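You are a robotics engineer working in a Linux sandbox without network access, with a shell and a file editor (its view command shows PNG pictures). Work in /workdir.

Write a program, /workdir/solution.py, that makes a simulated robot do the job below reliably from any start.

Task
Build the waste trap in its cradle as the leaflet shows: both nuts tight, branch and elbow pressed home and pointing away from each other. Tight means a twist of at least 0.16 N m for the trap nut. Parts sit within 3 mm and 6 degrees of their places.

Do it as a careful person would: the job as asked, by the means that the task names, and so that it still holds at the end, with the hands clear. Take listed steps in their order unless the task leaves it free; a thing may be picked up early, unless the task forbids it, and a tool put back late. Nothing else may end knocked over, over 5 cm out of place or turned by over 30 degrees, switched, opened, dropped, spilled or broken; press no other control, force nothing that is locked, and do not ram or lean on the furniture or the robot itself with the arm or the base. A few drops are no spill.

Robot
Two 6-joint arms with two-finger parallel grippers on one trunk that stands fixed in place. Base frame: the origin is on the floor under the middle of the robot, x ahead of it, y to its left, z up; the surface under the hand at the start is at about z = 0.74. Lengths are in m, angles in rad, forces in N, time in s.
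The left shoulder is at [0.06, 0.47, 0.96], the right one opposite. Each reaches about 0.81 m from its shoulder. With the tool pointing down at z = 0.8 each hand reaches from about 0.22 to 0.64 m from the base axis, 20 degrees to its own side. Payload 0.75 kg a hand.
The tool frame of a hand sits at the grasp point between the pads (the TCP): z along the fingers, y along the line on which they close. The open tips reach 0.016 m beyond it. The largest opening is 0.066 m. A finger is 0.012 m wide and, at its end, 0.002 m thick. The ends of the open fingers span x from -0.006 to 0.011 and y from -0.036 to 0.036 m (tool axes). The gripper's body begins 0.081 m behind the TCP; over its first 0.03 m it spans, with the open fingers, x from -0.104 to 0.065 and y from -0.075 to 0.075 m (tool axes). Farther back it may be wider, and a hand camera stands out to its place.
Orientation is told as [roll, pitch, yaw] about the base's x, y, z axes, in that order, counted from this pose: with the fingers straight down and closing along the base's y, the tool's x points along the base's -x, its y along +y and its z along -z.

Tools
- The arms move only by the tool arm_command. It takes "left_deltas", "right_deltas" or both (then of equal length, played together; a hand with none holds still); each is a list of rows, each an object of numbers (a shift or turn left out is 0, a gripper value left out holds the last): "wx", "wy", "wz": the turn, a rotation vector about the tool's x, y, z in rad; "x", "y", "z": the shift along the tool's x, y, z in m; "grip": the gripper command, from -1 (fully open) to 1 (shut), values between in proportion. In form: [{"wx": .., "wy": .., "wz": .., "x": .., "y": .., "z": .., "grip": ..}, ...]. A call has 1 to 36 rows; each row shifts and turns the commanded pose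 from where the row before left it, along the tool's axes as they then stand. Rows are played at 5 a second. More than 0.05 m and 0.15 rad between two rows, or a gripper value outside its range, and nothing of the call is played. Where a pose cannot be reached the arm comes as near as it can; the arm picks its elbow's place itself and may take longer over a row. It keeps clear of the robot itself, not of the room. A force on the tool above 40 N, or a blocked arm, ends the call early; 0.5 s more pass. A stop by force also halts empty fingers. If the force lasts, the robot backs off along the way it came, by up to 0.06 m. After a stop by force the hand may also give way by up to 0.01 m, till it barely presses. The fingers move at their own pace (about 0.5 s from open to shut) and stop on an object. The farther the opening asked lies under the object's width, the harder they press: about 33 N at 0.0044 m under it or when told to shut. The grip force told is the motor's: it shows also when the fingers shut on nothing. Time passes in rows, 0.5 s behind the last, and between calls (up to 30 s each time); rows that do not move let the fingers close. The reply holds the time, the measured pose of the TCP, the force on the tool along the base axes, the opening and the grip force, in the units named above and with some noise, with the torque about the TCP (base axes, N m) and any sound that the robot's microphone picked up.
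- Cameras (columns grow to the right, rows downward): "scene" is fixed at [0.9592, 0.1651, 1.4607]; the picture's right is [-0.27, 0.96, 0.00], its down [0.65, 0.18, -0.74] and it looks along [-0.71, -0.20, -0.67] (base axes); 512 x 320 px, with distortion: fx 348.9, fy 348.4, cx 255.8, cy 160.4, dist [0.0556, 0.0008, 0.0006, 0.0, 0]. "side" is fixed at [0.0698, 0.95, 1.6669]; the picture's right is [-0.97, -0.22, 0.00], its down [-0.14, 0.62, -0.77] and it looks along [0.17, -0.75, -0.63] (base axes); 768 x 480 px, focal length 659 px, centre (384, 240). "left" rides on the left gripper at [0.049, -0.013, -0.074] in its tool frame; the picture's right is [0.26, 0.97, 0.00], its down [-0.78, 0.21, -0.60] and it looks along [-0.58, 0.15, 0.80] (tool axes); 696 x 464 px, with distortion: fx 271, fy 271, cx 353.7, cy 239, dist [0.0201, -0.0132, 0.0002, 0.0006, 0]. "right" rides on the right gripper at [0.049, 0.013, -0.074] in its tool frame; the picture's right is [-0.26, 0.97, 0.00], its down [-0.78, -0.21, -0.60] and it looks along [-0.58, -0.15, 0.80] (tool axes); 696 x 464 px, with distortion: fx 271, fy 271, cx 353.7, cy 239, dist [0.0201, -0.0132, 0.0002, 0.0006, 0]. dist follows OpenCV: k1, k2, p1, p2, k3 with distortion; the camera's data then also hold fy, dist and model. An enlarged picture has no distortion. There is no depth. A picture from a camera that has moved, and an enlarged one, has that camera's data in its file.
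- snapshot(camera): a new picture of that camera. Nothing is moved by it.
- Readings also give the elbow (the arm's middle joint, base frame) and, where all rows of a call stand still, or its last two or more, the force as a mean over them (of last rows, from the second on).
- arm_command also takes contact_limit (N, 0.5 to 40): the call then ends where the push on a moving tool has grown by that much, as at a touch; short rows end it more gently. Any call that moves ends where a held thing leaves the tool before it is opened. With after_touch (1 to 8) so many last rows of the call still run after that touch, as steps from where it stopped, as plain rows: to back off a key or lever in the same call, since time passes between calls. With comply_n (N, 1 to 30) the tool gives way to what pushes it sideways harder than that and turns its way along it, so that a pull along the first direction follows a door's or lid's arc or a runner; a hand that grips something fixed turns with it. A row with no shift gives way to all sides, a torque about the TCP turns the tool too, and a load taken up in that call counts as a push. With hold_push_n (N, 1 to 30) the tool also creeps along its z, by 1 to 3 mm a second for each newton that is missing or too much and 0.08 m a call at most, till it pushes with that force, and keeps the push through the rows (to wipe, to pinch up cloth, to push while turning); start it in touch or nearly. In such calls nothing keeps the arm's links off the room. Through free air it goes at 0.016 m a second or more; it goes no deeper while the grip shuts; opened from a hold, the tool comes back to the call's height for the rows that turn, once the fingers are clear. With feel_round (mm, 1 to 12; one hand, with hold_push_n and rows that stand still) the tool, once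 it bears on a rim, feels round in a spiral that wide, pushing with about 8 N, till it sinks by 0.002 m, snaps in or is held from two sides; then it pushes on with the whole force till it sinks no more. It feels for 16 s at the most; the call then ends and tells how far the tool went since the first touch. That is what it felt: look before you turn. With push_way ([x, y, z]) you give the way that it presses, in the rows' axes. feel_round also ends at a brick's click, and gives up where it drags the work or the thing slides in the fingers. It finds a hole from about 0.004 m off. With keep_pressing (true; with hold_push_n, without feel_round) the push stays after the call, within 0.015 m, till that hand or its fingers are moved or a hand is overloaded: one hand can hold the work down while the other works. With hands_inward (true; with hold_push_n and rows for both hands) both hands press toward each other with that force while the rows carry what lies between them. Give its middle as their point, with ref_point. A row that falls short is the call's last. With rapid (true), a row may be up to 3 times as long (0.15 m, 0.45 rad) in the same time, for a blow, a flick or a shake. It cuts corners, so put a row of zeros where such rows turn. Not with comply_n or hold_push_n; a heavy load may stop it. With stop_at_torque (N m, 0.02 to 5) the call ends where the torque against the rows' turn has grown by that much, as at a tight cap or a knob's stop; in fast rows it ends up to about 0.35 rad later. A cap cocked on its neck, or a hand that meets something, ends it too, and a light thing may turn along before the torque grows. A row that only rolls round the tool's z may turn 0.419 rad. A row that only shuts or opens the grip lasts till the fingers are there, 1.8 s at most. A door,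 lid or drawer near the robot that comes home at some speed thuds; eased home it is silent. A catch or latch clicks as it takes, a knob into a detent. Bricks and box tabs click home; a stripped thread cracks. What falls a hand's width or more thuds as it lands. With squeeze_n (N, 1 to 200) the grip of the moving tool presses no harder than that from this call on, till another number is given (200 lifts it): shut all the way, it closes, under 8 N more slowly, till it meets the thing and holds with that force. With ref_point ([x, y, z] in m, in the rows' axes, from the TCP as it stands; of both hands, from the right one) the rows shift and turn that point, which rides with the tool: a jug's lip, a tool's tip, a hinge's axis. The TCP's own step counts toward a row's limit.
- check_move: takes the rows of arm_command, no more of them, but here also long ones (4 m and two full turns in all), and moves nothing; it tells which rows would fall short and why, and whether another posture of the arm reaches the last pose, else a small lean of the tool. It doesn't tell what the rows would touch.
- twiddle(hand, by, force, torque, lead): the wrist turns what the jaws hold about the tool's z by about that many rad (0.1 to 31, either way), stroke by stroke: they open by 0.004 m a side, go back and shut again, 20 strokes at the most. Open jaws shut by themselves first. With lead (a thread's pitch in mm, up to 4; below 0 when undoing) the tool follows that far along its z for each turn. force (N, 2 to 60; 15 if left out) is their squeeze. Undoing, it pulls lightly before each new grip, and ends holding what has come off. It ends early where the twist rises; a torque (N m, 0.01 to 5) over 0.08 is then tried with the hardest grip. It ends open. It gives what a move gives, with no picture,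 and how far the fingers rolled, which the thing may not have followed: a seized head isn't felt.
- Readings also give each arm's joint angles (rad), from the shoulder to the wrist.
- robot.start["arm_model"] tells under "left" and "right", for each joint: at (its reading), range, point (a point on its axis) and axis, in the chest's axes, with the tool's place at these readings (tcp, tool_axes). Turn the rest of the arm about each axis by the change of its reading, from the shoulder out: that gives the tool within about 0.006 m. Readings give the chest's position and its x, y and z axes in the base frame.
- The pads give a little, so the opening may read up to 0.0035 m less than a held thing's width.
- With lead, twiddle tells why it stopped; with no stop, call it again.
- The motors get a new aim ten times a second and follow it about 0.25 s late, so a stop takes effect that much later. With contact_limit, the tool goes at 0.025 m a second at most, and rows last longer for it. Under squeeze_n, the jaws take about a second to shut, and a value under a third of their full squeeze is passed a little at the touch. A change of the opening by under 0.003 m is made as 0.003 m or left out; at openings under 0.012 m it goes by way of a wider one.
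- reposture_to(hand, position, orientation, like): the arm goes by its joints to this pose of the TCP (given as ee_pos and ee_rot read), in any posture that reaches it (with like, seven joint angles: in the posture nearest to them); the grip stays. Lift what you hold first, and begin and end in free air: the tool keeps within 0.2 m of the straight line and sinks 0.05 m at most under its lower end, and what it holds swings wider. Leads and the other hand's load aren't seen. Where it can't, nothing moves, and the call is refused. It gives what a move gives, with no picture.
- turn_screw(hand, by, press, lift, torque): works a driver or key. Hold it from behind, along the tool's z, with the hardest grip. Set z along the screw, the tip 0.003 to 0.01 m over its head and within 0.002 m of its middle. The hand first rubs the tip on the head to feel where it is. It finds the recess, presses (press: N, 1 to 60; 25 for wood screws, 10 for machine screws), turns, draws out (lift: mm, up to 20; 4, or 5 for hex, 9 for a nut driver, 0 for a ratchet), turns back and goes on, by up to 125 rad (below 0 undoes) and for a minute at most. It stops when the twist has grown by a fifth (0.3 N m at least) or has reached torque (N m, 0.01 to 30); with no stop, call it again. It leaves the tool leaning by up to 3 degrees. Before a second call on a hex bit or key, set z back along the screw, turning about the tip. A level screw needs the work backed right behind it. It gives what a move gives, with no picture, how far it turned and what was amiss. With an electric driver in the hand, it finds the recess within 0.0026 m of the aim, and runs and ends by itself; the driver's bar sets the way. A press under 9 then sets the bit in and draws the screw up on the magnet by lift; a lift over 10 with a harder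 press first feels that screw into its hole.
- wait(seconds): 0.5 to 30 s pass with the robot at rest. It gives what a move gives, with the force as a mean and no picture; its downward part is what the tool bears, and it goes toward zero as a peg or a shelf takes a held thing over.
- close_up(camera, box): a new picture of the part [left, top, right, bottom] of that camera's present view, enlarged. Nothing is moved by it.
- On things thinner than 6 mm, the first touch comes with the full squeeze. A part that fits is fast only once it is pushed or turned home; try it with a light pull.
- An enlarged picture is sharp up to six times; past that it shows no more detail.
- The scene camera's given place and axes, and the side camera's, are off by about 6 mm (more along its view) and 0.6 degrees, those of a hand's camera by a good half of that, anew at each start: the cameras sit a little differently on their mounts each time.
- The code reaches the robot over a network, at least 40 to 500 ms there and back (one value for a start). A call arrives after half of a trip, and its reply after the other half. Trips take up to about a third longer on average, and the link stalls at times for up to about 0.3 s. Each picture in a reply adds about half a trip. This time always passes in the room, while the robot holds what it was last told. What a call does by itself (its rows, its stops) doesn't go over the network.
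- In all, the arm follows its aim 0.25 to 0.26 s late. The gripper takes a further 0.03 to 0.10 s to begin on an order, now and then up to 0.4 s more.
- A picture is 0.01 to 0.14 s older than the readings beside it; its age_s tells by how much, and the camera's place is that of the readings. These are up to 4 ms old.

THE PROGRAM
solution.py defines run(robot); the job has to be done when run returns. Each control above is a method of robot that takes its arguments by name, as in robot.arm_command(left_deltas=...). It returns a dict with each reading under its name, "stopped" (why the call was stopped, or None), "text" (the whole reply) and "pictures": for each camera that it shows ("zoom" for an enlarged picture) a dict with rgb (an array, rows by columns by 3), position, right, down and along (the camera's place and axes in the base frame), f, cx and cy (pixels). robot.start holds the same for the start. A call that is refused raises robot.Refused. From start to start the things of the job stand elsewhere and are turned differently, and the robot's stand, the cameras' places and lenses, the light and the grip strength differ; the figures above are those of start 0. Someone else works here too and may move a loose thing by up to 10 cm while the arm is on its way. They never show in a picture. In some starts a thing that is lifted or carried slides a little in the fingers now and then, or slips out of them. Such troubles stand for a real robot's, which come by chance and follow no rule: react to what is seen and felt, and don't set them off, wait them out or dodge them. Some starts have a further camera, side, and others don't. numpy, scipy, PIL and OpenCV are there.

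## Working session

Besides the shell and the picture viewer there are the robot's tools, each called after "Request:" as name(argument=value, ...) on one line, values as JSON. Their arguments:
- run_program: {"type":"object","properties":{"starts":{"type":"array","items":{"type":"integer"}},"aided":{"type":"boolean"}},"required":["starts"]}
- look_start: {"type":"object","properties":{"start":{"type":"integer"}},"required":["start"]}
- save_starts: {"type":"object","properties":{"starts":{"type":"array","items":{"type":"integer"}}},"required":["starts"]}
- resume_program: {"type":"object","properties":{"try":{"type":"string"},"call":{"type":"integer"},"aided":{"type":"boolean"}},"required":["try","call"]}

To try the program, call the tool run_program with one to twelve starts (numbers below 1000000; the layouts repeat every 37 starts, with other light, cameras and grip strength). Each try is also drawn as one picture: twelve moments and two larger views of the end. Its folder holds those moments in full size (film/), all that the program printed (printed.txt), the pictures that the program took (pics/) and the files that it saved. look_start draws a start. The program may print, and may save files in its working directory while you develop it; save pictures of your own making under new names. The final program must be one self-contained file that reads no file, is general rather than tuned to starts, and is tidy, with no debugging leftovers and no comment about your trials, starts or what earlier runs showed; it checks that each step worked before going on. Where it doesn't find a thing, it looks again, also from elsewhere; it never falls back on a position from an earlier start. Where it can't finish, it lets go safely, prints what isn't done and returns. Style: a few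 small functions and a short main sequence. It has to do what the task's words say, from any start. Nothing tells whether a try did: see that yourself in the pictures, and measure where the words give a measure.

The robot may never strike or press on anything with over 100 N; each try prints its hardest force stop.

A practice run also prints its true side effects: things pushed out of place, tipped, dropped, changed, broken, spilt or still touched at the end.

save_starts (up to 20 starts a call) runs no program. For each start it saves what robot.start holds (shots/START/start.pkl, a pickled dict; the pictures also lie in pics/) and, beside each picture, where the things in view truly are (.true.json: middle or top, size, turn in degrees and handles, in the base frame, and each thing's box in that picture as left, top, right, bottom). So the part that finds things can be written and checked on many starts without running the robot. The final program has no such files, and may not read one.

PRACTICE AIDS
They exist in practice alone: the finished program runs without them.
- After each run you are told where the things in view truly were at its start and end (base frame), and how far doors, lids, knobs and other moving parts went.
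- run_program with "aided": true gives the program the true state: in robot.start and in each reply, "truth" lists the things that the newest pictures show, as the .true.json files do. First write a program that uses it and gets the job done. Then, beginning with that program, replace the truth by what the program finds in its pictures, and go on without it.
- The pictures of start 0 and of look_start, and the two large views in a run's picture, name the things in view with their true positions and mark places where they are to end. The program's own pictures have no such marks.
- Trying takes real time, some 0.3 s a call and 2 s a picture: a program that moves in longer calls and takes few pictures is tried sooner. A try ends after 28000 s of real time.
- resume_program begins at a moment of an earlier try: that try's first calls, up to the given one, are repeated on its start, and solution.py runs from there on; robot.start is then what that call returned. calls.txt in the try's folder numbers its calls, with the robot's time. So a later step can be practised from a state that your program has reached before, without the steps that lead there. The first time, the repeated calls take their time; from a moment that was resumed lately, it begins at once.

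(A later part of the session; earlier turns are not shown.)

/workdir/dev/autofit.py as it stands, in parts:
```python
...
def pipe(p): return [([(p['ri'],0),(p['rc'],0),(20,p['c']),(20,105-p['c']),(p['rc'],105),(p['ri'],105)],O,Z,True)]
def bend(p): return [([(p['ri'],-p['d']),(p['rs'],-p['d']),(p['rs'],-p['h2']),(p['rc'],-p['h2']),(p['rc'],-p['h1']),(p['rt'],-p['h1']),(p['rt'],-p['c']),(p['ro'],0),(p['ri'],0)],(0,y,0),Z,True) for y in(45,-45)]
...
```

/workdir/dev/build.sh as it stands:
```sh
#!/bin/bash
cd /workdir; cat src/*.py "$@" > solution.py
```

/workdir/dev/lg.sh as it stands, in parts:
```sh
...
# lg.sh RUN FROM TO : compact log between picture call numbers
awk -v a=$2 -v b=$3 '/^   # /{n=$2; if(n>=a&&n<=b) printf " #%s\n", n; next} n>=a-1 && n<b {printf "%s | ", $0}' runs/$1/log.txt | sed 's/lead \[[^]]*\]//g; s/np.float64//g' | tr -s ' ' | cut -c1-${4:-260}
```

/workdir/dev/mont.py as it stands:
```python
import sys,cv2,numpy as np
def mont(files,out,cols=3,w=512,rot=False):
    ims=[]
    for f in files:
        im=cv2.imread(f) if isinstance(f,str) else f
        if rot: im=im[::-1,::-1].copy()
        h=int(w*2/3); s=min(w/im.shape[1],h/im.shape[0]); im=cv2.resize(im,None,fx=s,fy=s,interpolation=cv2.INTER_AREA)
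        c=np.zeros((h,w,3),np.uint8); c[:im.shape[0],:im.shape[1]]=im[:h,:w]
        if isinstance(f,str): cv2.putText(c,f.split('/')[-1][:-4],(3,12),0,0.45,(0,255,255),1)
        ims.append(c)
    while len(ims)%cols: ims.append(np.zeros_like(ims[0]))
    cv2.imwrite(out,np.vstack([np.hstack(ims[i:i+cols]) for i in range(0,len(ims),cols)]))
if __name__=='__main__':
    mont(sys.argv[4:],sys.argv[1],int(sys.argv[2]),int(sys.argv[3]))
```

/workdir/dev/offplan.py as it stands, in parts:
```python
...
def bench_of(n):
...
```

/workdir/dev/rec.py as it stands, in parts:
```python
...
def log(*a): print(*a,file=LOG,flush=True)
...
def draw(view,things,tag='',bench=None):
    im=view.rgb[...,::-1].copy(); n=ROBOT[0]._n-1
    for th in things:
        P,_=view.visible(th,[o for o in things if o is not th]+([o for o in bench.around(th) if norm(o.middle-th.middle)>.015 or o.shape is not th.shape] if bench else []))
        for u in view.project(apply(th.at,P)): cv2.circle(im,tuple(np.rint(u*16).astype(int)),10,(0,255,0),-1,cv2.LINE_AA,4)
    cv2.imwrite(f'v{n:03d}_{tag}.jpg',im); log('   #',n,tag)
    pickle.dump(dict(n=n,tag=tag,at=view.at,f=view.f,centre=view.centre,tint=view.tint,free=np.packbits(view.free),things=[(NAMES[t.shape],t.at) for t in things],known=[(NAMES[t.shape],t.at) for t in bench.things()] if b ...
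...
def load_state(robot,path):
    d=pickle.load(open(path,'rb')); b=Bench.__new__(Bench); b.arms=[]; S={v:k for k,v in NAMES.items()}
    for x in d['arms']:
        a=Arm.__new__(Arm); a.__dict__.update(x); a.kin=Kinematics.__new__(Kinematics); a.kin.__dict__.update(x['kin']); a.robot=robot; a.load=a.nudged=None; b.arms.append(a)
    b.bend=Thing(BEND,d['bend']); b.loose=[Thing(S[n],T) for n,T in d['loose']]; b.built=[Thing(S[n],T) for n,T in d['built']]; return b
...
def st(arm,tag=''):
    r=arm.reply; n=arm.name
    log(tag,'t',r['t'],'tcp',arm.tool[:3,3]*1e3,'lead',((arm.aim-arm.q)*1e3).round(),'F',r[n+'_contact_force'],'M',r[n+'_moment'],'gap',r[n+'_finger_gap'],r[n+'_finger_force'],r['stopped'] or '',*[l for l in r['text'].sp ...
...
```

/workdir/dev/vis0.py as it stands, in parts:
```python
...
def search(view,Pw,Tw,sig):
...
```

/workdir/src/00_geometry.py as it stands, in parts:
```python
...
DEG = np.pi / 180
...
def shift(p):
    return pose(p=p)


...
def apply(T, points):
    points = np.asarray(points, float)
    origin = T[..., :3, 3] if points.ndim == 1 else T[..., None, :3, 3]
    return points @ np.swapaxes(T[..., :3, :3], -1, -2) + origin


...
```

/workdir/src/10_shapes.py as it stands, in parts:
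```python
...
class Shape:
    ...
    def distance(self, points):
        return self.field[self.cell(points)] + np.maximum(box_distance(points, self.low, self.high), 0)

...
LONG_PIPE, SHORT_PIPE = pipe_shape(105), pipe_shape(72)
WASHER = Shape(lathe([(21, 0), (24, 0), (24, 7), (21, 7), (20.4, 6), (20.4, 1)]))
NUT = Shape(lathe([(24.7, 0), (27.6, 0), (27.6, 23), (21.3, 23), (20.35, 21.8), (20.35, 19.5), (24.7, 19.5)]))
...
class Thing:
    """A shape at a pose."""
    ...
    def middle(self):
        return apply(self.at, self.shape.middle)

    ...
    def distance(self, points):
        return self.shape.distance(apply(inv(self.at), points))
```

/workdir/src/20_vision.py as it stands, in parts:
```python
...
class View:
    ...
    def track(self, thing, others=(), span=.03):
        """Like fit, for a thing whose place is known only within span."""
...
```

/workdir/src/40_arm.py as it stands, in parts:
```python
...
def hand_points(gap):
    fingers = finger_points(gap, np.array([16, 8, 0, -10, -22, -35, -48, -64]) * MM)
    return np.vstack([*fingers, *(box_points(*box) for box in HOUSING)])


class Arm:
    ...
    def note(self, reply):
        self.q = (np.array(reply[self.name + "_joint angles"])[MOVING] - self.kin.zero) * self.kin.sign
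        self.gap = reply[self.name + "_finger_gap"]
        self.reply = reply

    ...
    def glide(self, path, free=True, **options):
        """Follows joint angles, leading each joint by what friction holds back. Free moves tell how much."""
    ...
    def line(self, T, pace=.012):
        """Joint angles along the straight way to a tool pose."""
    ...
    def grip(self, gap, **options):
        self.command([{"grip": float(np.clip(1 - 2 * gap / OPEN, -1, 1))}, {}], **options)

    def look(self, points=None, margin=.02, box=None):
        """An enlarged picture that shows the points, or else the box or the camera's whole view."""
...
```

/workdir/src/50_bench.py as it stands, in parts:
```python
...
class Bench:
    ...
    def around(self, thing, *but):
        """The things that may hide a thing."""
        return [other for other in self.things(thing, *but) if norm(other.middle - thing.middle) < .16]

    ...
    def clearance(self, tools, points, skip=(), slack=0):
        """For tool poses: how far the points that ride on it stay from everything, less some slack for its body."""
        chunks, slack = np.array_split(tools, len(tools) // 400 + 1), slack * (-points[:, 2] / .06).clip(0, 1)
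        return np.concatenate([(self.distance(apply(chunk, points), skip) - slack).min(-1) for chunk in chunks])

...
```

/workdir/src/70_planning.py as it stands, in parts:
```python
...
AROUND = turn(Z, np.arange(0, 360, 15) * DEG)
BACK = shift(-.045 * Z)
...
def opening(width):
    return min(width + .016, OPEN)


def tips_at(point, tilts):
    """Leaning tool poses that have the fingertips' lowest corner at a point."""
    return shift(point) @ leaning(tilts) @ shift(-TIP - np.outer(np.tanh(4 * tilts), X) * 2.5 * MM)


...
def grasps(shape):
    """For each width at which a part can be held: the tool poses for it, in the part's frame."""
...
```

View /workdir/runs/034_start6/film.png

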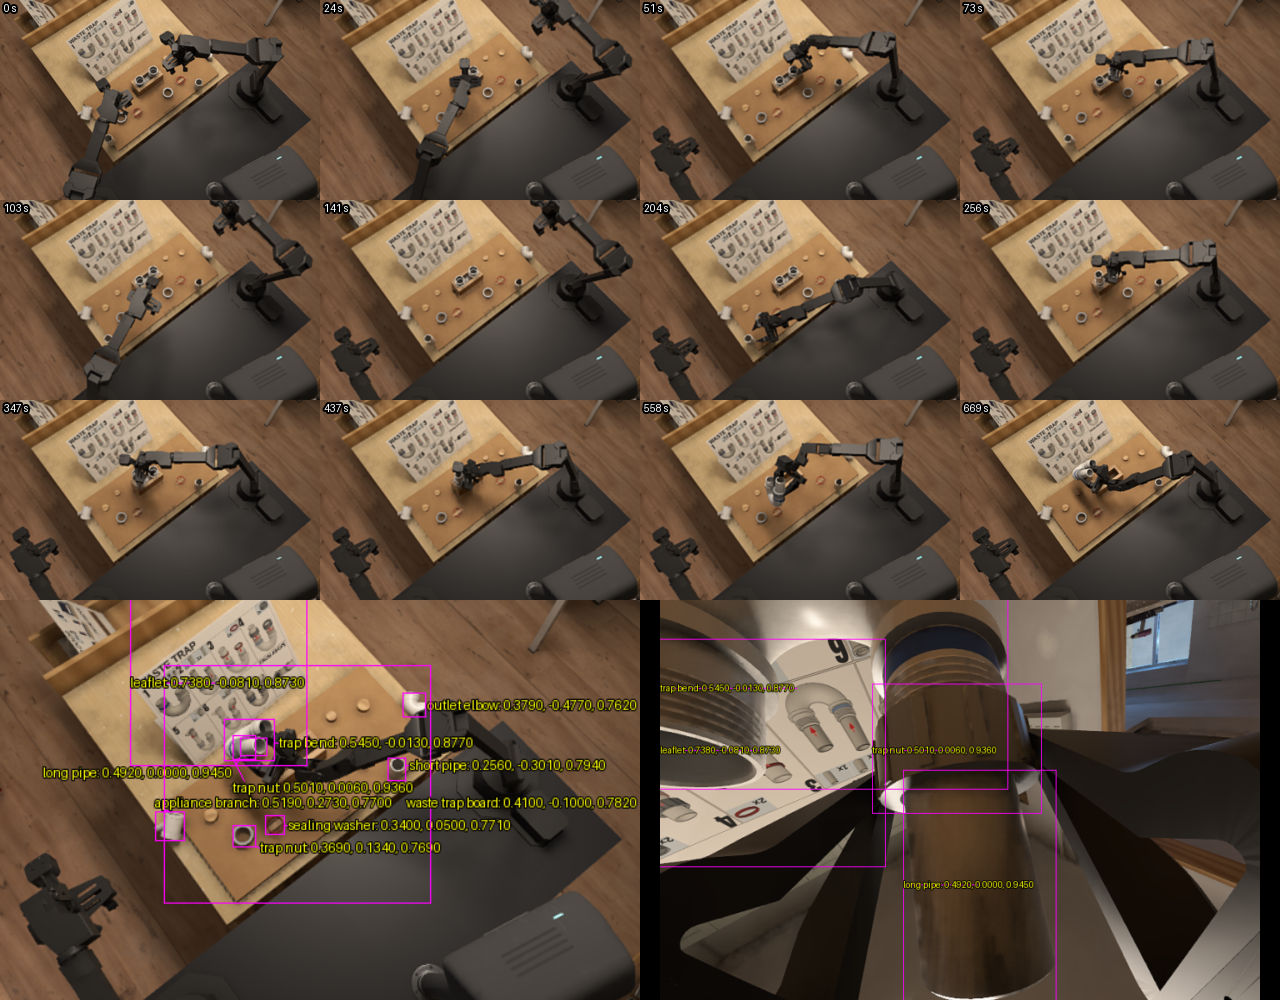

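```bash
cd /workdir && for r in 5 6; do echo == $r; grep -E '^(TRIAL)' runs/034_start$r/log.txt | tr -s ' '| cut -c1-110; done; grep -n -E 'plan nut|relook nut' runs/034_start9/log.txt | tail; grep -E 'ident|FOUND' runs/034_start5/log.txt | grep -v '#' | sed 's/np.float64//g' | cut -c1-130 | head -40
```

```text
== 5
TRIAL nut feel [0.21 0.67 1.71] -> [ 4.96 0.35 -56. ] slid [ 0.21 -0.23 -0.07] 19s 64s
TRIAL nut spiral [2.22 2.15 2.51] -> [-3.47 -0.4 -9.31] slid [ 1.17 -0.11 2.99] 9s 24s
TRIAL nut feel [ 2.69 -0.2 4.99] -> [ -0.01 -0.7 -57.79] slid [-0.23 0.04 0.16] 12s 34s
TRIAL nut spiral [1.56 0.5 0.01] -> [-2.72 -0.22 -5.28] slid [ 0.02 -0.05 -0.19] 9s 20s
TRIAL nut feel [-2.3 -0.17 -4.45] -> [ 2.12 -0.49 -58.28] slid [ 0.3 -0.05 -0.14] 12s 33s
TRIAL nut spiral [ 4.63 3.26 12.37] -> [-3.73 -0.29 -6.76] slid [0.05 0.01 0.51] 9s 15s
TRIAL nut feel [-2.1 -0.67 -4.33] -> [ 0.37 -0.02 -57.79] slid [-0.02 0.02 -0.09] 17s 37s
TRIAL nut spiral [-2.27 -0.25 -4.41] -> [-3.54 -0.07 -4.81] slid [ 0. 0.01 -0.07] 9s 14s
TRIAL nut feel [ -1.37 -16.44 3.3 ] -> [-15.56 -18.6 -70.36] slid [ -1.57 -13.31 9.35] 16s 26s
TRIAL nut spiral [13.2 -4.27 -3.9 ] -> [ 14.95 -10.11 -2.77] slid [-0.56 10.43 1.96] 8s 14s
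TRIAL nut feel [37.82 29.75 13.03] -> [ 16.29 15.4 -55.95] slid [-1.5 0.49 5.43] 10s 29s
TRIAL nut spiral [-12.92 -7.63 -11.82] -> [34.93 -0.41 9.36] slid [-2.66 -1.07 -1.26] 9s 16s
== 6
TRIAL nut feel [-0.1 -0.77 0.63] -> [ 0.18 1.32 -60.42] slid [0.63 0.2 0.53] 23s 100s
TRIAL nut spiral [-0.73 -0.24 2.51] -> [-0.83 0.34 -8.56] slid [-0.03 0. 0.2 ] 7s 16s
TRIAL nut feel [ 1.37 -0.46 1.18] -> [ 3.81 2.61 -5.36] slid [1.84 0.18 4.08] 19s 74s
TRIAL nut spiral [ 1.54 -0.53 1.69] -> [0.47 1.74 1.19] slid [ 0.23 0.03 -0.16] 7s 22s
TRIAL nut feel [-0.36 1.86 1.72] -> [1.42 3.51 0.39] slid [ 0.76 0.04 -0.68] 19s 64s
TRIAL nut spiral [0.22 1.81 1.87] -> [1.11 2.45 1.07] slid [ 0.18 -0.01 -0.21] 7s 18s
TRIAL nut feel [-2.43 -0.52 2.95] -> [ -0.79 -0.84 -58.25] slid [ 1.01 -0.12 -0.94] 20s 58s
TRIAL nut spiral [-5.55 -6.49 0.55] -> [10.13 1.33 1.43] slid [-10.92 -0.78 7.04] 9s 16s
TRIAL nut feel [-6.05 -1.58 16.09] -> [ -3.55 -2.76 -16.65] slid [13.36 -3.46 20.89] 17s 46s
TRIAL nut spiral [ -0.27 -11.85 8.94] -> [ 3.31 -5.94 -26.06] slid [-0.85 0.88 -2.13] 9s 16s
TRIAL nut feel [-34.89 -25.05 87.12] -> [-36.99 -19.23 21.43] slid [-0.11 0.11 -0.69] 15s 33s
TRIAL nut spiral [ 1.62 17.47 5.71] -> [ -3.45 16.64 -41.87] slid [ 29.78 -11.14 26.73] 9s 17s
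33:relook nut True 0.73 [-1.43 -3.55 -0.05] [492.78 -22.05 774.72]
161:plan nut right cost 4.1 pitch 52 lean 52 [ 0.  0. 15.] 1
162:plan nut left cost 1.2 pitch 15 lean 15 [ 0.  0. 15.] 1
163:relook nut True 0.75 [ 0.37  1.29 -0.74] [493.15 -20.76 773.98]
identify False [0.34 0.25 0.78] [('washer', (0.66)), ('washer', (0.66)), ('washer', (0.66))]
identify False [0.35 0.31 0.78] [('nut', (0.34)), ('nut', (0.32)), ('nut', (0.32)), ('branch', (0.22))]
identify True [0.35 0.31 0.78] [('nut', (0.37)), ('nut', (0.36)), ('nut', (0.36)), ('nut', (0.35))]
identify False [0.33 0.32 0.78] [('nut', (0.66)), ('nut', (0.65)), ('nut', (0.65)), ('branch', (0.25))]
identify False [ 0.33 -0.04  0.78] [('washer', (0.88)), ('washer', (0.87)), ('washer', (0.87))]
identify False [ 0.51 -0.24  0.78] [('elbow', (0.22)), ('elbow', (0.21)), ('elbow', (0.17)), ('long', (0.17))]
identify True [ 0.51 -0.24  0.78] [('elbow', (0.71)), ('elbow', (0.71)), ('elbow', (0.71)), ('elbow', (0.71))]
identify False [ 0.37 -0.2   0.78] [('short', (0.84)), ('short', (0.84)), ('short', (0.84)), ('elbow', (0.35))]
identify False [ 0.3  -0.19  0.78] [('branch', (0.19)), ('branch', (0.19)), ('branch', (0.18)), ('long', (0.0))]
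identify True [ 0.3  -0.19  0.78] [('nut', (0.3)), ('nut', (0.29)), ('nut', (0.27)), ('nut', (0.27))]
identify False [ 0.28 -0.2   0.78] [('nut', (0.74)), ('nut', (0.74)), ('nut', (0.74)), ('elbow', (0.28))]
identify False [0.54 0.41 0.78] [('elbow', (0.28)), ('elbow', (0.26)), ('elbow', (0.26)), ('branch', (0.22))]
identify True [0.54 0.41 0.78] [('branch', (0.72)), ('branch', (0.72)), ('branch', (0.72)), ('branch', (0.72))]
identify False [ 0.58 -0.08  0.78] [('long', (0.68)), ('long', (0.3)), ('long', (0.29)), ('short', (0.25))]
FOUND [('washer', array([337., 253., 772.])), ('nut', array([335., 324., 774.])), ('washer', array([337., -47., 772.])), ('elbow',
```

```bash
cd /workdir
cat > dev/x15.py <<'E'
@guard
def run(robot):
    bench=load_state(robot,'/workdir/runs/031_start23/state158.pkl'); arm=bench.arms[1]; bench.tried_grasps=[]
    arm.note(robot.start); arm.aim=arm.q+np.array([-1,-23,-5,1,1,1])*1e-3; pipe=bench.built[0]
    def shot(tag):
        st(arm,tag); v=arm.look(pipe.skin,.03); s,sc=v.track(pipe,bench.around(pipe),.02); draw(v,[s],tag); log(sc,(s.at-pipe.at)[:3,3]*1e3,s.at[:2,2]/DEG)
    shot('before')
    arm.grip(.03); shot('opened')
    arm.glide(arm.line(shift(.012*Z)@arm.tool,.004),free=False); shot('lifted')
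    arm.glide(arm.line(shift(.018*Z)@arm.tool,.006),free=False); shot('lifted2')
E
dev/build.sh dev/rec.py dev/x15.py
```

```text
(no output)
```

Request:
resume_program(try="031_start23", call=187)

```text
start 23: the program ran to its end; ended at 277 s after 7 calls; force stops 0; side effects: none; picture: runs/035_start23/film.png
truly, at the start (base frame, m): long pipe middle [0.419, -0.086, 0.81], turned -40.0 degrees; sealing washer middle [0.44, 0.05, 0.771], turned -90.0 degrees; short pipe middle [0.515, -0.392, 0.794], turned 158.0 degrees; sealing washer middle [0.44, -0.25, 0.771], turned -90.0 degrees; trap nut middle [0.393, 0.223, 0.769], turned 39.0 degrees; appliance branch middle [0.64, 0.159, 0.777], turned 160.0 degrees; trap nut middle [0.42, -0.433, 0.769], turned -143.0 degrees; outlet elbow middle [0.654, -0.404, 0.781], turned -2.0 degrees; trap bend middle [0.55, -0.1, 0.811], turned -90.0 degrees; waste trap board middle [0.51, -0.1, 0.782], turned -90.0 degrees
truly, at the end (base frame, m): long pipe middle [0.55, -0.055, 0.885], turned -9.0 degrees; sealing washer middle [0.548, -0.054, 0.936], turned -127.0 degrees; short pipe middle [0.55, -0.145, 0.869], turned 162.0 degrees; sealing washer middle [0.44, -0.25, 0.771], turned -90.0 degrees; trap nut middle [0.393, 0.223, 0.769], turned 39.0 degrees; appliance branch middle [0.64, 0.159, 0.777], turned 160.0 degrees; trap nut middle [0.42, -0.433, 0.769], turned -143.0 degrees; outlet elbow middle [0.654, -0.404, 0.781], turned -2.0 degrees; trap bend middle [0.55, -0.1, 0.811], turned -90.0 degrees; waste trap board middle [0.51, -0.1, 0.782], turned -90.0 degrees; leaflet middle [0.835, -0.041, 0.873], turned -81.0 degrees
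```

```bash
cd /workdir && d=$(ls -d runs/*_start23 | tail -1); cut -c1-200 $d/log.txt; python3 dev/mont.py /tmp/m.png 4 380 $d/v*.jpg
```

```text
before t 269.2 tcp [542.6  -34.79 953.39] lead [ -1. -23.  -5.   1.   1.   1.] F [14.4, 13.5, 6.2] M [-0.14, 0.24, -0.01] gap 0.0022 30.4 
   # 1 before
0.6235455538502328 [ 1.32  1.7  -0.24] [ 0.01 -0.43]
opened t 271.6 tcp [534.9  -27.44 952.53] lead [-15. -22.  -9.  -8.   1.   3.] F [2.1, 7.1, 1.9] M [0.16, -0.23, 0.02] gap 0.0297 0.1 
   # 3 opened
0.7277101651146602 [ 0.73  1.92 -0.85] [ 2.01 -1.58]
lifted t 274.2 tcp [540.49 -34.16 961.31] lead [ -3. -43. -13.   1.   0.   3.] F [-3.6, -2.5, -6.9] M [0.25, -0.17, 0.02] gap 0.0302 0.1 
   # 5 lifted
0.7157204708517477 [-1.31  1.79 -1.24] [0.28 0.1 ]
lifted2 t 276.7 tcp [541.96 -37.01 972.32] lead [ -1.  -5. -26.   5.   9.  -1.] F [-12.1, -12.1, -3.6] M [0.09, 0.0, 0.01] gap 0.0302 0.0 
   # 7 lifted2
0.7331829906067536 [-0.89  2.22 -1.08] [0.21 0.01]
```

View /tmp/m.png

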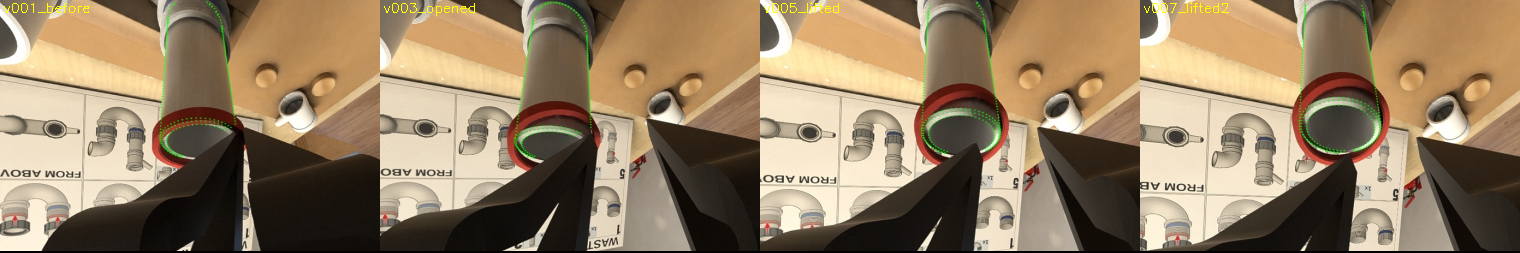

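```bash
cd /workdir && for r in 031_start0 031_start2 031_start4 031_start10; do echo "=== $r"; grep -E '^(stroke|swing|  miss|== state)' runs/$r/log.txt | awk '/^swing nut/{f=1} /== state/{f=0} f' | python3 -c "
import sys,re
m=0;out=[]
for l in sys.stdin:
    if l.startswith('swing'): out.append('\n'+' '.join(l.split()[1:8])+':'); m=0
    elif 'miss' in l: m+=1
    else:
        w=l.split(); M=re.search(r'M \[(.*?)\]',l).group(1).split(', ')[2]; out.append(f'({m}) {w[1]} h{w[3]} M{M}'+('S' if 'stopped' in l else '')+' t'+w[5].split('.')[0]); m=0
print(' '.join(out))"; done
```

```text
=== 031_start0

nut left -185 of -240 pitch 22: (1) 27/28 h-1.3 M0.19 t342 (2) 27/28 h-2.4 M0.21 t360 (3) 27/28 h-4.7 M0.18 t378 (2) 27/28 h-5.0 M0.18 t394 (1) 27/28 h-7.0 M0.19 t411 (3) 27/28 h-8.7 M0.44 t429 (4) 1/28 h-9.8 M0.15 t445 (1) 6/28 h-9.9 M0.02 t453
=== 031_start2

nut right -166 of -240 pitch 15: (1) 25/26 h-0.5 M0.19 t357 (1) 25/26 h-1.9 M0.14 t373 (3) 25/26 h-2.4 M0.16 t392 (1) 25/26 h-3.8 M0.15 t408 (1) 25/26 h-6.1 M0.11 t425 (3) 25/26 h-6.9 M0.2 t443 (1) 14/26 h-8.9 M-0.1 t460 (1) 1/26 h-8.8 M0.02 t469 
nut right -185 of -240 pitch 22: (2) 27/28 h-1.1 M0.11 t570 (1) 27/28 h-1.4 M0.09 t589 (3) 27/28 h-3.4 M0.11 t609 (1) 27/28 h-5.3 M0.06 t628 (3) 27/28 h-6.8 M0.08 t650 (1) 27/28 h-8.2 M0.52 t669 (3) 0/28 h-9.4 M0.03 t684 (1) 1/28 h-9.6 M-0.01 t690
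=== 031_start4

nut left -222 of -240 pitch 22: (2) 33/34 h0.0 M0.18 t328 (1) 33/34 h-1.2 M0.18 t349 (1) 33/34 h-2.8 M0.17 t370 (3) 33/34 h-5.1 M0.21 t393 (1) 30/34 h-6.4 M0.06 t415 (1) 1/34 h-7.9 M0.16 t427 
nut right -129 of -240 pitch 22: (1) 19/20 h1.2 M0.17 t494 (1) 19/20 h-0.3 M0.17 t508 (1) 19/20 h-0.4 M0.2 t523 (1) 19/20 h-2.6 M0.18 t537 (1) 19/20 h-3.1 M0.16 t553 (1) 19/20 h-3.7 M0.18 t568 (2) 19/20 h-4.7 M0.18 t584 (1) 19/20 h-5.4 M0.15 t599 (1) 5/20 h-6.6 M0.11 t612 (1) 2/20 h-7.6 M0.06 t619
=== 031_start10

nut left -129 of -240 pitch 22: (1) 19/20 h-0.1 M0.16 t628 (1) 19/20 h-2.4 M0.19 t643 (1) 19/20 h-2.5 M0.21 t657 (5) 19/20 h-3.9 M0.15 t676 (1) 19/20 h-5.7 M0.13 t690 (1) 19/20 h-5.4 M0.14 t704 (1) 19/20 h-6.5 M0.13 t718 (4) 19/20 h-7.4 M0.17 t736 (2) 6/20 h-9.0 M0.03 t750 (1) 2/20 h-9.5 M0.09 t757 
nut right -92 of -240 pitch 37: (3) 14/15 h-0.3 M0.21 t877 (1) 14/15 h-0.8 M0.25 t890 (3) 14/15 h-2.6 M0.25 t905 (1) 14/15 h-2.4 M0.23 t918 (2) 14/15 h-3.3 M0.25 t932 (4) 14/15 h-4.5 M0.25 t948 (2) 14/15 h-5.6 M0.24 t962 (2) 14/15 h-6.3 M0.24 t976 (4) 14/15 h-6.8 M0.26 t992 (6) 14/15 h-7.9 M0.08 t1012 (3) 14/15 h-8.7 M0.04 t1026 (3) 14/15 h-7.9 M0.71 t1041 (2) 1/15 h-9.0 M0.21 t1052 (2) 1/15 h-9.6 M-0.07 t1060
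```

```bash
cd /workdir && grep -n -A32 't 429' runs/031_start0/log.txt | grep -v '#' | tr -s ' ' | cut -c1-200 | head -24; cat dev/x12.py | head -30
```

```text
372:stroke 27/28 h -8.7 t 429.9 tcp [405.47 43.04 874.86] lead [ -2. -7. -15. -1. 12. 16.] F [-13.7, 12.0, 0.4] M [-0.24, -0.15, 0.44] gap 0.0543 12.6 
373-relook nut True 0.77 [ 2.99 -1.07 0.97] [405.9 40.14 866.81]
375- miss [-7.58 -4.43 7.12]
376-relook nut True 0.78 [-1.13 -0.59 -1.51] [404.77 39.55 865.31]
378- miss [ 8.71 5.58 -0.41]
379-relook nut True 0.79 [ 0.66 0.47 -0.42] [405.43 40.02 864.88]
381- miss [3.35 1.98 1.02]
382-relook nut True 0.80 [-0.09 0.19 -0.18] [405.34 40.21 864.71]
384- miss [-0.41 -0.34 -0.02]
385-shut t 443.4 tcp [405.33 40.94 872.92] lead [ -3. -22. 5. 1. 2. -1.] F [-9.3, 19.6, 1.1] M [-0.29, -0.32, -0.19] gap 0.0543 12.8 
386-STOP stopped in row 3 (left hand): the torque grew by the amount asked; the commanded pose is now the measured one ["left joints allow a turn about the tool's z of: [4.712, -1.222]", 'stopped in r
387-stroke 1/28 h -9.8 t 445.4 tcp [402.63 39.06 871.86] lead [ 0. -6. 1. 0. -2. 2.] F [2.6, -4.6, 5.5] M [0.02, 0.08, 0.15] gap 0.0546 13.3 
388-relook nut True 0.78 [ 0.22 0.54 -0.12] [405.57 40.76 864.59]
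390- miss [-0.29 -0.97 -2.26]
391-shut t 449.9 tcp [406.27 42.12 871.07] lead [ 1. -8. -10. 1. 4. 0.] F [1.9, -6.1, 6.2] M [0.32, 0.4, 0.2] gap 0.0543 12.6 
392-STOP stopped in row 8 (left hand): the torque grew by the amount asked; the commanded pose is now the measured one ["left joints allow a turn about the tool's z of: [4.363, -1.745]", 'stopped in r
393-stroke 6/28 h -9.9 t 453.9 tcp [421.77 45.88 872.78] lead [ 0. -2. 2. -1. -2. 0.] F [-1.2, 0.7, 3.8] M [0.03, 0.04, 0.02] gap 0.0498 16.4 
394-relook nut True 0.72 [ 0.93 -1.21 2.89] [406.5 39.55 867.48]
396- miss [-7.63 -4.19 0.25]
397-relook nut True 0.71 [ 1.55 -1.53 0.34] [408.05 38.02 867.82]
399- miss [-9.26 -4.66 -0.15]
400-relook nut True 0.66 [ 2.52 -0.98 -2.31] [410.57 37.04 865.5 ]
402- miss [11.81 2.69 -2.38]
403-relook nut True 0.70 [ 0.2 0.84 -1.39] [410.77 37.88 864.11]
@guard
def run(robot):
    b=load_state(robot,'/workdir/runs/026_start0/state27.pkl'); arm=b.arms[0]; pipe=b.built[0]
    nut=Thing(NUT,b.bend.at@shift([0,.045,-.002])); G=grasp_round(.021,15*DEG,0); h=heading(arm,nut.middle); W=45*DEG
    arm.grip(OPEN); tight=0
    for k in range(30):
        c=nut.at[:3,3]; T=shift(c)@turn(Z,h+W)@G
        if k==0: arm.settle(shift(c)@turn(Z,h)@G,2*MM); arm.glide(arc(arm,arm.tool,c,W))
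        else: arm.glide(arc(arm,shift(c)@turn(Z,h-W)@G,c,2*W))
        v=arm.look(np.vstack([apply(nut.at,NUT.skin),apply(nut.at,NUT.skin-.02*Z)]),.012); s,sc=v.track(nut,[pipe],span=.006); 
        bb,bs=v.fit(b.bend,[s,pipe]); draw(v,[s,bb],'nut'); nut=Thing(NUT,level(s.at)); c=nut.at[:3,3]
        T=shift(c)@turn(Z,h+W)@G; arm.settle(T,1.5*MM,3)
        arm.grip(0,squeeze_n=15); T1=arm.tool; m0=arm.reply['left_moment'][2]
        ok=arm.glide(arc(arm,T1,c,-2*W,.002),free=False); r=arm.reply
        log(k,'t %.0f'%r['t'],'%.2f %.2f'%(sc,bs),'nut',((c-b.bend.at[:3,3])*1e3).round(1),'rel %.1f'%((c-bb.at[:3,3])[2]*1e3),s.at[:2,2]/DEG,'M',m0,r['left_moment'],'F',r['left_contact_force'],((arm.aim-arm.q)*1e3).round().astype(int),r['left_finger_gap'],r['left_finger_force'],*[l for l in r['text'].split('\n') if 'sound' in l or 'heard' in l])
        tight+=abs(r['left_moment'][2])>.25
        arm.grip(OPEN)
        if tight>=2: break
    arm.glide(arm.line(shift(.1*Z)@arm.tool)); b.built.append(nut); save_state(b)
```

```bash
cd /workdir/dev && tail -5 offplan.py; (OMP_NUM_THREADS=1 python3 offplan.py $(seq 0 18) > /tmp/a.txt 2>&1 &  OMP_NUM_THREADS=1 python3 offplan.py $(seq 19 36) > /tmp/b.txt 2>&1; wait); cat /tmp/a.txt /tmp/b.txt | tr -s ' ' | cut -c1-260
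```

```text
        th=tr(sh,Seat(p,L*Z,.012,turn(Z,y)))
        for k in range(4):
            a=wrap(y-yaw_of(th.at))+1e-6; d=sw(th,a); th.at=th.at@turn(Z,d)
            if abs(a-d)<.01: break
    print(n,'%.2f %.2f'%tuple(b.bend.at[:2,3]),'|'.join(line[int(os.environ.get('FROM',0)):]),'%.0fs'%(time.time()-t0),flush=True)
0 0.40 0.00 lol 0.5/7/7|shr 0.6/-0/0|wal 4.4/15/15|war 4.4/15/15|nul 1.8/15/15|[l -185:-240/22]|nur 1.6/-0/0|[r -148:-240/22]|brr 1.4/52/36|[l 45:45/7]|elr 2.4/90/47|[r 0:0/22] 25s
1 0.40 0.00 lol 0.5/7/7|shl 1.8/-30/30|wal 4.4/15/15|war 4.4/15/15|nur 2.1/22/22|[l -185:-240/22]|nul 2.1/37/37|[r -148:-240/22]|brl 2.1/75/19|[l 0:0/7]|elr 1.2/37/12|[r -15:-15/22] 17s
2 0.40 -0.15 lor 0.5/7/7|shr 0.6/-0/0|war 4.4/15/15|war 4.4/15/15|nur 1.8/15/15|[r -240:-240/15]|nur 4.0/45/45|[r -185:-240/22]|brl 1.5/52/36|[r -105:-105/-0]|elr 2.1/15/26|[r 15:15/22] 21s
3 0.55 -0.05 lol 2.0/-37/37|shr 2.1/22/22|war 4.8/37/37|war 4.5/22/22|nut FAIL [627. -91. 769.]|[l -55:-240/45]|Rl2.4>nur 1.8/22/22|[r -92:-240/30]|brl 1.1/52/39|[r 15:15/37]|elr 2.1/82/22|[r 0:0/30] 17s
4 0.40 0.05 lol 0.5/7/7|shr 2.0/15/15|wal 4.4/15/15|wal 4.4/15/15|nul 1.8/15/15|[l -203:-240/22]|nur 1.8/15/15|[r -129:-240/22]|brl 1.6/52/38|[l -75:-75/-0]|Rl5.2>elr 3.3/-90/43|[r 0:0/22] 24s
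5 0.45 0.10 lol 2.0/-37/37|shl 4.1/52/52|wal 4.4/15/15|wal 4.4/15/15|nul 1.8/15/15|[l -203:-240/22]|nul 2.2/45/45|[r -74:-240/37]|brl 2.1/67/21|[l 0:0/-0]|elr 2.0/90/53|[r 0:0/37] 17s
6 0.45 -0.10 lor 3.7/-67/67|shr 0.6/-0/0|war 4.4/15/15|war 4.4/15/15|nur 1.8/15/15|[l -74:-240/37]|nur 2.0/30/30|[r -148:-240/22]|brl 1.1/52/39|[r 15:15/15]|elr 2.2/7/26|[r 45:45/22] 18s
7 0.40 -0.05 lor 1.3/7/7|shr 0.6/-0/0|wal 4.4/15/15|war 4.4/15/15|nur 2.1/37/37|[l -129:-240/22]|Rl2.6>nur 1.7/15/15|[r -166:-240/22]|brl 1.1/52/36|[l 0:0/15]|elr 2.2/90/47|[r 0:0/22] 21s
8 0.45 0.05 lol 0.5/7/7|shr 2.1/22/22|wal 4.4/15/15|wal 4.5/22/22|nul 1.8/15/15|[l -185:-240/22]|nur 1.9/22/22|[r -111:-240/30]|brl 1.5/60/28|[l -75:-75/7]|elr 1.8/75/54|[r 0:0/22] 17s
9 0.45 0.10 lol 0.5/7/7|shl 1.7/-0/0|wal 4.4/15/15|wal 4.4/15/15|nul 1.8/15/15|[l -203:-240/22]|nur 2.0/30/30|[r -74:-240/37]|brl 1.3/52/38|[l 0:0/-0]|elr 3.9/-90/53|[r 0:0/37] 21s
10 0.50 0.05 lol 0.8/7/7|shr 2.6/30/30|wal 4.4/15/15|wal 4.7/30/30|nul 1.8/15/15|[l -129:-240/22]|nur 2.0/30/30|[r -92:-240/37]|brl 1.4/52/39|[l -75:-75/15]|elr 1.9/75/57|[r 0:0/37] 13s
11 0.40 0.10 lol 0.5/7/7|shl 1.9/-37/37|wal 4.4/15/15|wal 4.4/15/15|nul 1.8/15/15|[l -240:-240/22]|nur 1.9/22/22|[r -92:-240/30]|brl 2.1/82/6|[l -75:-75/-0]|elr 4.2/75/54|[r 0:0/22] 21s
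12 0.45 0.10 lol 0.5/7/7|shr 2.6/30/30|wal 4.4/15/15|wal 4.4/15/15|nul 1.8/15/15|[l -203:-240/22]|nul 1.7/7/7|[r -74:-240/37]|brl 1.2/52/39|[l -45:-45/-0]|elr 2.5/90/43|[r 0:0/37] 23s
13 0.45 0.00 lol 1.4/7/7|shr 2.0/15/15|wal 4.4/15/15|war 4.4/15/15|nul 1.8/15/15|[l -129:-240/22]|nur 1.7/7/7|[r -129:-240/22]|brl 1.4/52/36|[l -75:-75/15]|elr 2.0/90/43|[r 0:0/22] 15s
14 0.40 0.05 lol 0.5/7/7|shl 1.3/-7/7|wal 4.4/15/15|wal 4.4/15/15|nul 1.8/15/15|[l -203:-240/22]|nur 1.8/15/15|[r -129:-240/22]|brl 6.0/105/21|[l -90:-90/-0]|elr 3.7/97/36|[r 15:15/22] 20s
15 0.50 -0.05 lor 3.2/22/22|shr 2.0/15/15|war 4.7/30/30|war 4.4/15/15|nul 2.1/37/37|[l -92:-240/37]|Rl2.3>nur 1.6/7/7|[r -111:-240/22]|brl 1.4/52/38|[r 30:30/30]|Rr3.2>elr 3.1/-82/54|[r 0:0/22] 18s
16 0.45 0.00 lol 0.8/7/7|shr 2.0/15/15|wal 4.4/15/15|war 4.4/15/15|nul 1.8/15/15|[l -129:-240/22]|nur 0.7/7/7|[r -129:-240/22]|brl 1.9/67/24|[l 15:15/15]|elr 3.0/127/28|[r -15:-15/22] 15s
17 0.40 0.05 lol 0.5/7/7|shl 1.9/-37/37|wal 4.4/15/15|wal 4.4/15/15|nul 2.1/37/37|[l -203:-240/22]|nur 1.8/15/15|[r -129:-240/22]|brl 2.3/67/24|[l -75:-75/-0]|ell 3.4/-90/43|[r 60:60/22] 18s
18 0.40 0.15 lol 0.5/7/7|shl 0.6/-0/0|wal 4.4/15/15|wal 4.4/15/15|nul 1.8/15/15|[l -240:-240/22]|nul 1.8/15/15|[l -74:-240/22]|brl 1.7/52/38|[l -75:-75/-0]|ell 4.4/-90/53|[l 45:45/-0] 23s
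19 0.40 0.00 lol 0.5/7/7|shr 0.6/-0/0|wal 4.4/15/15|war 4.4/15/15|nul 1.8/15/15|[l -185:-240/22]|nur 1.6/-0/0|[r -148:-240/30]|brl 1.3/52/36|[l -60:-60/7]|elr 2.5/82/52|[r 0:0/22] 28s
20 0.40 0.00 lol 0.5/7/7|shr 0.6/-0/0|wal 4.4/15/15|war 4.4/15/15|nul 2.1/37/37|[l -185:-240/22]|nur 1.6/-0/0|[r -148:-240/22]|brl 1.1/52/36|[l 0:0/7]|elr 4.4/150/45|[r -30:-30/22] 21s
21 0.40 0.05 lol 1.8/-22/22|shr 2.0/15/15|wal 4.4/15/15|wal 4.4/15/15|nul 1.8/15/15|[l -203:-240/22]|nur 1.8/15/15|[r -129:-240/22]|brl 1.3/52/36|[l -60:-60/-0]|elr 0.6/0/42|[r 0:0/22] 20s
22 0.40 -0.05 lol 1.3/7/7|shr 1.3/-7/7|wal 4.4/15/15|war 4.4/15/15|nul 1.8/15/15|[l -129:-240/22]|nur 1.6/-0/0|[r -166:-240/22]|brl 1.1/52/36|[l 0:0/15]|Rr3.0>elr 3.3/-90/43|[r 0:0/22] 24s
23 0.55 -0.10 lol 2.3/-52/52|shr 2.0/15/15|war 4.7/30/30|war 4.4/15/15|nur 3.5/22/22|[r -18:-240/37]|Rl2.5>nur 1.7/15/15|[r -92:-240/15]|brl 3.4/97/16|[r -96:-135/45]|[r -39:-39/30]|elr 2.3/90/43|[r 0:0/22] 15s
24 0.40 0.00 lol 0.5/7/7|shr 2.0/15/15|wal 4.4/15/15|war 4.4/15/15|nul 1.8/15/15|[l -185:-240/22]|nur 1.6/-0/0|[r -148:-240/30]|brl 2.0/90/3|[l 0:0/7]|elr 6.7/-97/47|[r 30:30/22] 22s
25 0.55 0.05 lol 1.8/-30/30|Rr0.5>shl 3.7/37/37|wal 4.5/22/22|wal 4.8/37/37|nul 2.1/22/22|[l -111:-240/37]|Rl2.4>nul 2.8/37/37|[r -55:-240/45]|brl 1.1/52/36|[l 0:0/30]|elr 2.0/90/47|[r 0:0/52] 19s
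26 0.40 0.05 lol 0.5/7/7|shl 2.0/15/15|wal 4.4/15/15|wal 4.4/15/15|nul 1.8/15/15|[l -203:-240/22]|nur 1.8/15/15|[r -129:-240/22]|brl 1.1/52/36|[l 0:0/-0]|elr 1.3/37/12|[r 15:15/22] 26s
27 0.45 0.10 lol 0.5/7/7|shl 1.4/-15/15|wal 4.4/15/15|wal 4.4/15/15|nul 1.8/15/15|[l -203:-240/22]|nul 1.7/7/7|[r -74:-240/37]|brl 1.3/52/36|[l -60:-60/-0]|elr 2.8/75/51|[r 15:15/37] 24s
28 0.50 -0.05 lor 2.2/-30/30|shr 2.0/15/15|war 4.7/30/30|war 4.4/15/15|nul 2.1/37/37|[l -92:-240/37]|nur 1.8/7/7|[r -111:-240/22]|brl 1.1/52/36|[r 15:15/30]|elr 1.8/67/54|[r 0:0/22] 14s
29 0.40 -0.05 lol 1.3/7/7|shl 2.1/-45/45|wal 4.4/15/15|war 4.4/15/15|nul 1.8/15/15|[l -129:-240/22]|nur 1.7/7/7|[r -166:-240/22]|brl 1.9/67/21|[l -75:-75/15]|elr 2.0/90/43|[r 0:0/22] 19s
30 0.40 0.05 lol 0.5/7/7|shl 1.3/-7/7|wal 4.4/15/15|wal 4.4/15/15|nul 1.8/15/15|[l -203:-240/22]|nur 1.8/15/15|[r -129:-240/22]|brl 1.3/52/36|[l -60:-60/-0]|elr 2.0/90/43|[r 0:0/22] 22s
31 0.45 0.10 lol 0.5/7/7|shl 1.8/-0/0|wal 4.4/15/15|wal 4.4/15/15|nul 1.8/15/15|[l -203:-240/22]|nur 1.2/30/30|[r -74:-240/37]|brl 3.7/105/17|[l -90:-90/-0]|elr 2.1/82/22|[r 0:0/37] 18s
32 0.40 -0.05 lor 0.7/7/7|shr 0.6/-0/0|wal 4.4/15/15|war 4.4/15/15|nur 2.5/30/30|[l -129:-240/22]|Rl2.6>nur 1.7/15/15|[r -166:-240/22]|brl 1.4/52/36|[l -75:-75/15]|Rl6.1>elr 3.4/75/54|[r 0:0/22] 25s
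33 0.50 -0.05 lol 1.8/-30/30|shr 2.0/15/15|war 4.7/30/30|war 4.4/15/15|nur 2.9/45/45|[l -92:-240/37]|nur 1.8/7/7|[r -111:-240/22]|brl 1.7/60/28|[l -87:-105/45]|[r -17:-17/30]|elr 5.4/105/44|[r 60:60/22] 12s
34 0.40 0.15 lol 0.5/7/7|shl 0.6/-0/0|wal 4.4/15/15|wal 4.4/15/15|nul 1.8/15/15|[l -240:-240/22]|nul 1.7/7/7|[l -74:-240/22]|brl 1.3/60/28|[l 0:0/-0]|elr 4.1/90/28|[l 90:90/7] 20s
35 0.40 0.00 lol 0.5/7/7|shr 0.6/-0/0|wal 4.4/15/15|war 4.4/15/15|nul 1.8/15/15|[l -185:-240/22]|nur 1.7/-0/0|[r -148:-240/22]|brl 1.3/60/28|[l 0:0/7]|Rr5.1>elr 2.1/37/12|[r 15:15/22] 22s
36 0.45 -0.10 lor 2.1/-45/45|shr 0.6/-0/0|war 4.4/15/15|war 4.4/15/15|nur 1.8/15/15|[l -74:-240/37]|nur 2.0/37/37|[r -148:-240/22]|brl 1.6/60/28|[r -90:-90/30]|elr 3.8/67/42|[r -15:-15/22] 15s
```

```bash
cd /workdir/dev && cat > t_p.py <<'E'
from offplan import *
def probe(b,th,tag):
    for name,width,poses in fams:
        for arm in b.arms:
            tools=th.at@poses; st=np.array([tools,tools@BACK,shift(.03*Z)@tools])
            ease=np.max([arm.kin.ease(st,w).min(0) for w in (1,-1)],0); ok=ease>.15
            if ok.any():
                room=np.minimum(*[b.clearance(s[ok],hand_points(opening(width)),(th,),slack=.008) for s in st[:2]])
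                i=room.argmax(); T=tools[ok][i]; P=apply(T,hand_points(opening(width))); j=(b.distance(P,(th,))-.008*(-hand_points(0)[:,2]/.06).clip(0,1)).argmin()
                print(tag,name,arm.name,ok.sum(),'room %.1f'%(room.max()*1e3),'n>-2:',(room>-.002).sum(),'ease %.2f'%ease[ok][i],'z',T[:3,2]*100,'hit',hand_points(opening(width))[j]*1e3)
fams=[('round',*grasps(NUT)[0]),('pinch',*grasps(NUT)[1])]
pin=np.concatenate([tips_at([0,y,.013],np.arange(-60,76,7.5)*DEG) for y in (.024,-.024)])
fams.append(('pinch75',.0072,(AROUND[:,None]@pin).reshape(-1,4,4)))
for n,c in ((3,(.627,-.091)),(9,(.494,-.018))):
    b,ts=bench_of(n); th=min(b.loose,key=lambda t:norm(t.middle[:2]-c))
    probe(b,th,'%d bare'%n)
    b.built=[Thing(LONG_PIPE,b.bend.at@shift([0,.045,-.03])),Thing(SHORT_PIPE,b.bend.at@shift([0,-.045,-.03]))]
    b.loose=[t for t in b.loose if t.shape not in(LONG_PIPE,SHORT_PIPE,WASHER)]
    probe(b,th,'%d pipes'%n)
E
python3 t_p.py
```

```text
3 bare round right 77 room -23.5 n>-2: 0 ease 0.24 z [ 23.9  89.2 -38.3] hit [  2.2  51.1 -35. ]
3 bare pinch right 42 room -5.0 n>-2: 0 ease 0.84 z [ 30.4  52.7 -79.3] hit [  0.  75. -81.]
3 bare pinch75 right 125 room -5.0 n>-2: 0 ease 0.84 z [ 30.4  52.7 -79.3] hit [  0.  75. -81.]
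3 pipes round right 77 room -23.5 n>-2: 0 ease 0.24 z [ 23.9  89.2 -38.3] hit [  2.2  51.1 -35. ]
3 pipes pinch right 42 room -9.0 n>-2: 0 ease 1.44 z [ 35.4  61.2 -70.7] hit [-35.  75. -99.]
3 pipes pinch75 right 125 room -7.0 n>-2: 0 ease 1.36 z [ 39.7  68.7 -60.9] hit [-35.  75. -81.]
9 bare round left 115 room -9.0 n>-2: 0 ease 0.18 z [ 12.9 -22.4 -96.6] hit [-35.   0. -99.]
9 bare round right 167 room 3.9 n>-2: 33 ease 0.57 z [ 30.4  52.7 -79.3] hit [ 0. 33. 16.]
9 bare pinch left 91 room -6.0 n>-2: 0 ease 1.82 z [ 43.3 -25.  -86.6] hit [-24.  -33.6 -64. ]
9 bare pinch right 152 room 12.0 n>-2: 89 ease 0.99 z [ 12.9  22.4 -96.6] hit [ 0.  11.6 16. ]
9 bare pinch75 left 202 room -6.0 n>-2: 0 ease 1.82 z [ 43.3 -25.  -86.6] hit [-24.  -33.6 -64. ]
9 bare pinch75 right 279 room 12.0 n>-2: 116 ease 0.99 z [ 12.9  22.4 -96.6] hit [ 0.  11.6 16. ]
9 pipes round left 115 room -10.0 n>-2: 0 ease 0.18 z [ 12.9 -22.4 -96.6] hit [ -35.     8.3 -117.5]
9 pipes round right 167 room 3.9 n>-2: 30 ease 0.57 z [ 30.4  52.7 -79.3] hit [ 0. 33. 16.]
9 pipes pinch left 91 room -7.0 n>-2: 0 ease 0.38 z [ 70.7   0.  -70.7] hit [-17.5  75.  -81. ]
9 pipes pinch right 152 room 12.0 n>-2: 77 ease 0.99 z [ 12.9  22.4 -96.6] hit [ 0.  11.6 16. ]
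9 pipes pinch75 left 202 room -7.0 n>-2: 0 ease 0.38 z [ 70.7   0.  -70.7] hit [-17.5  75.  -81. ]
9 pipes pinch75 right 279 room 12.0 n>-2: 104 ease 0.99 z [ 12.9  22.4 -96.6] hit [ 0.  11.6 16. ]
```

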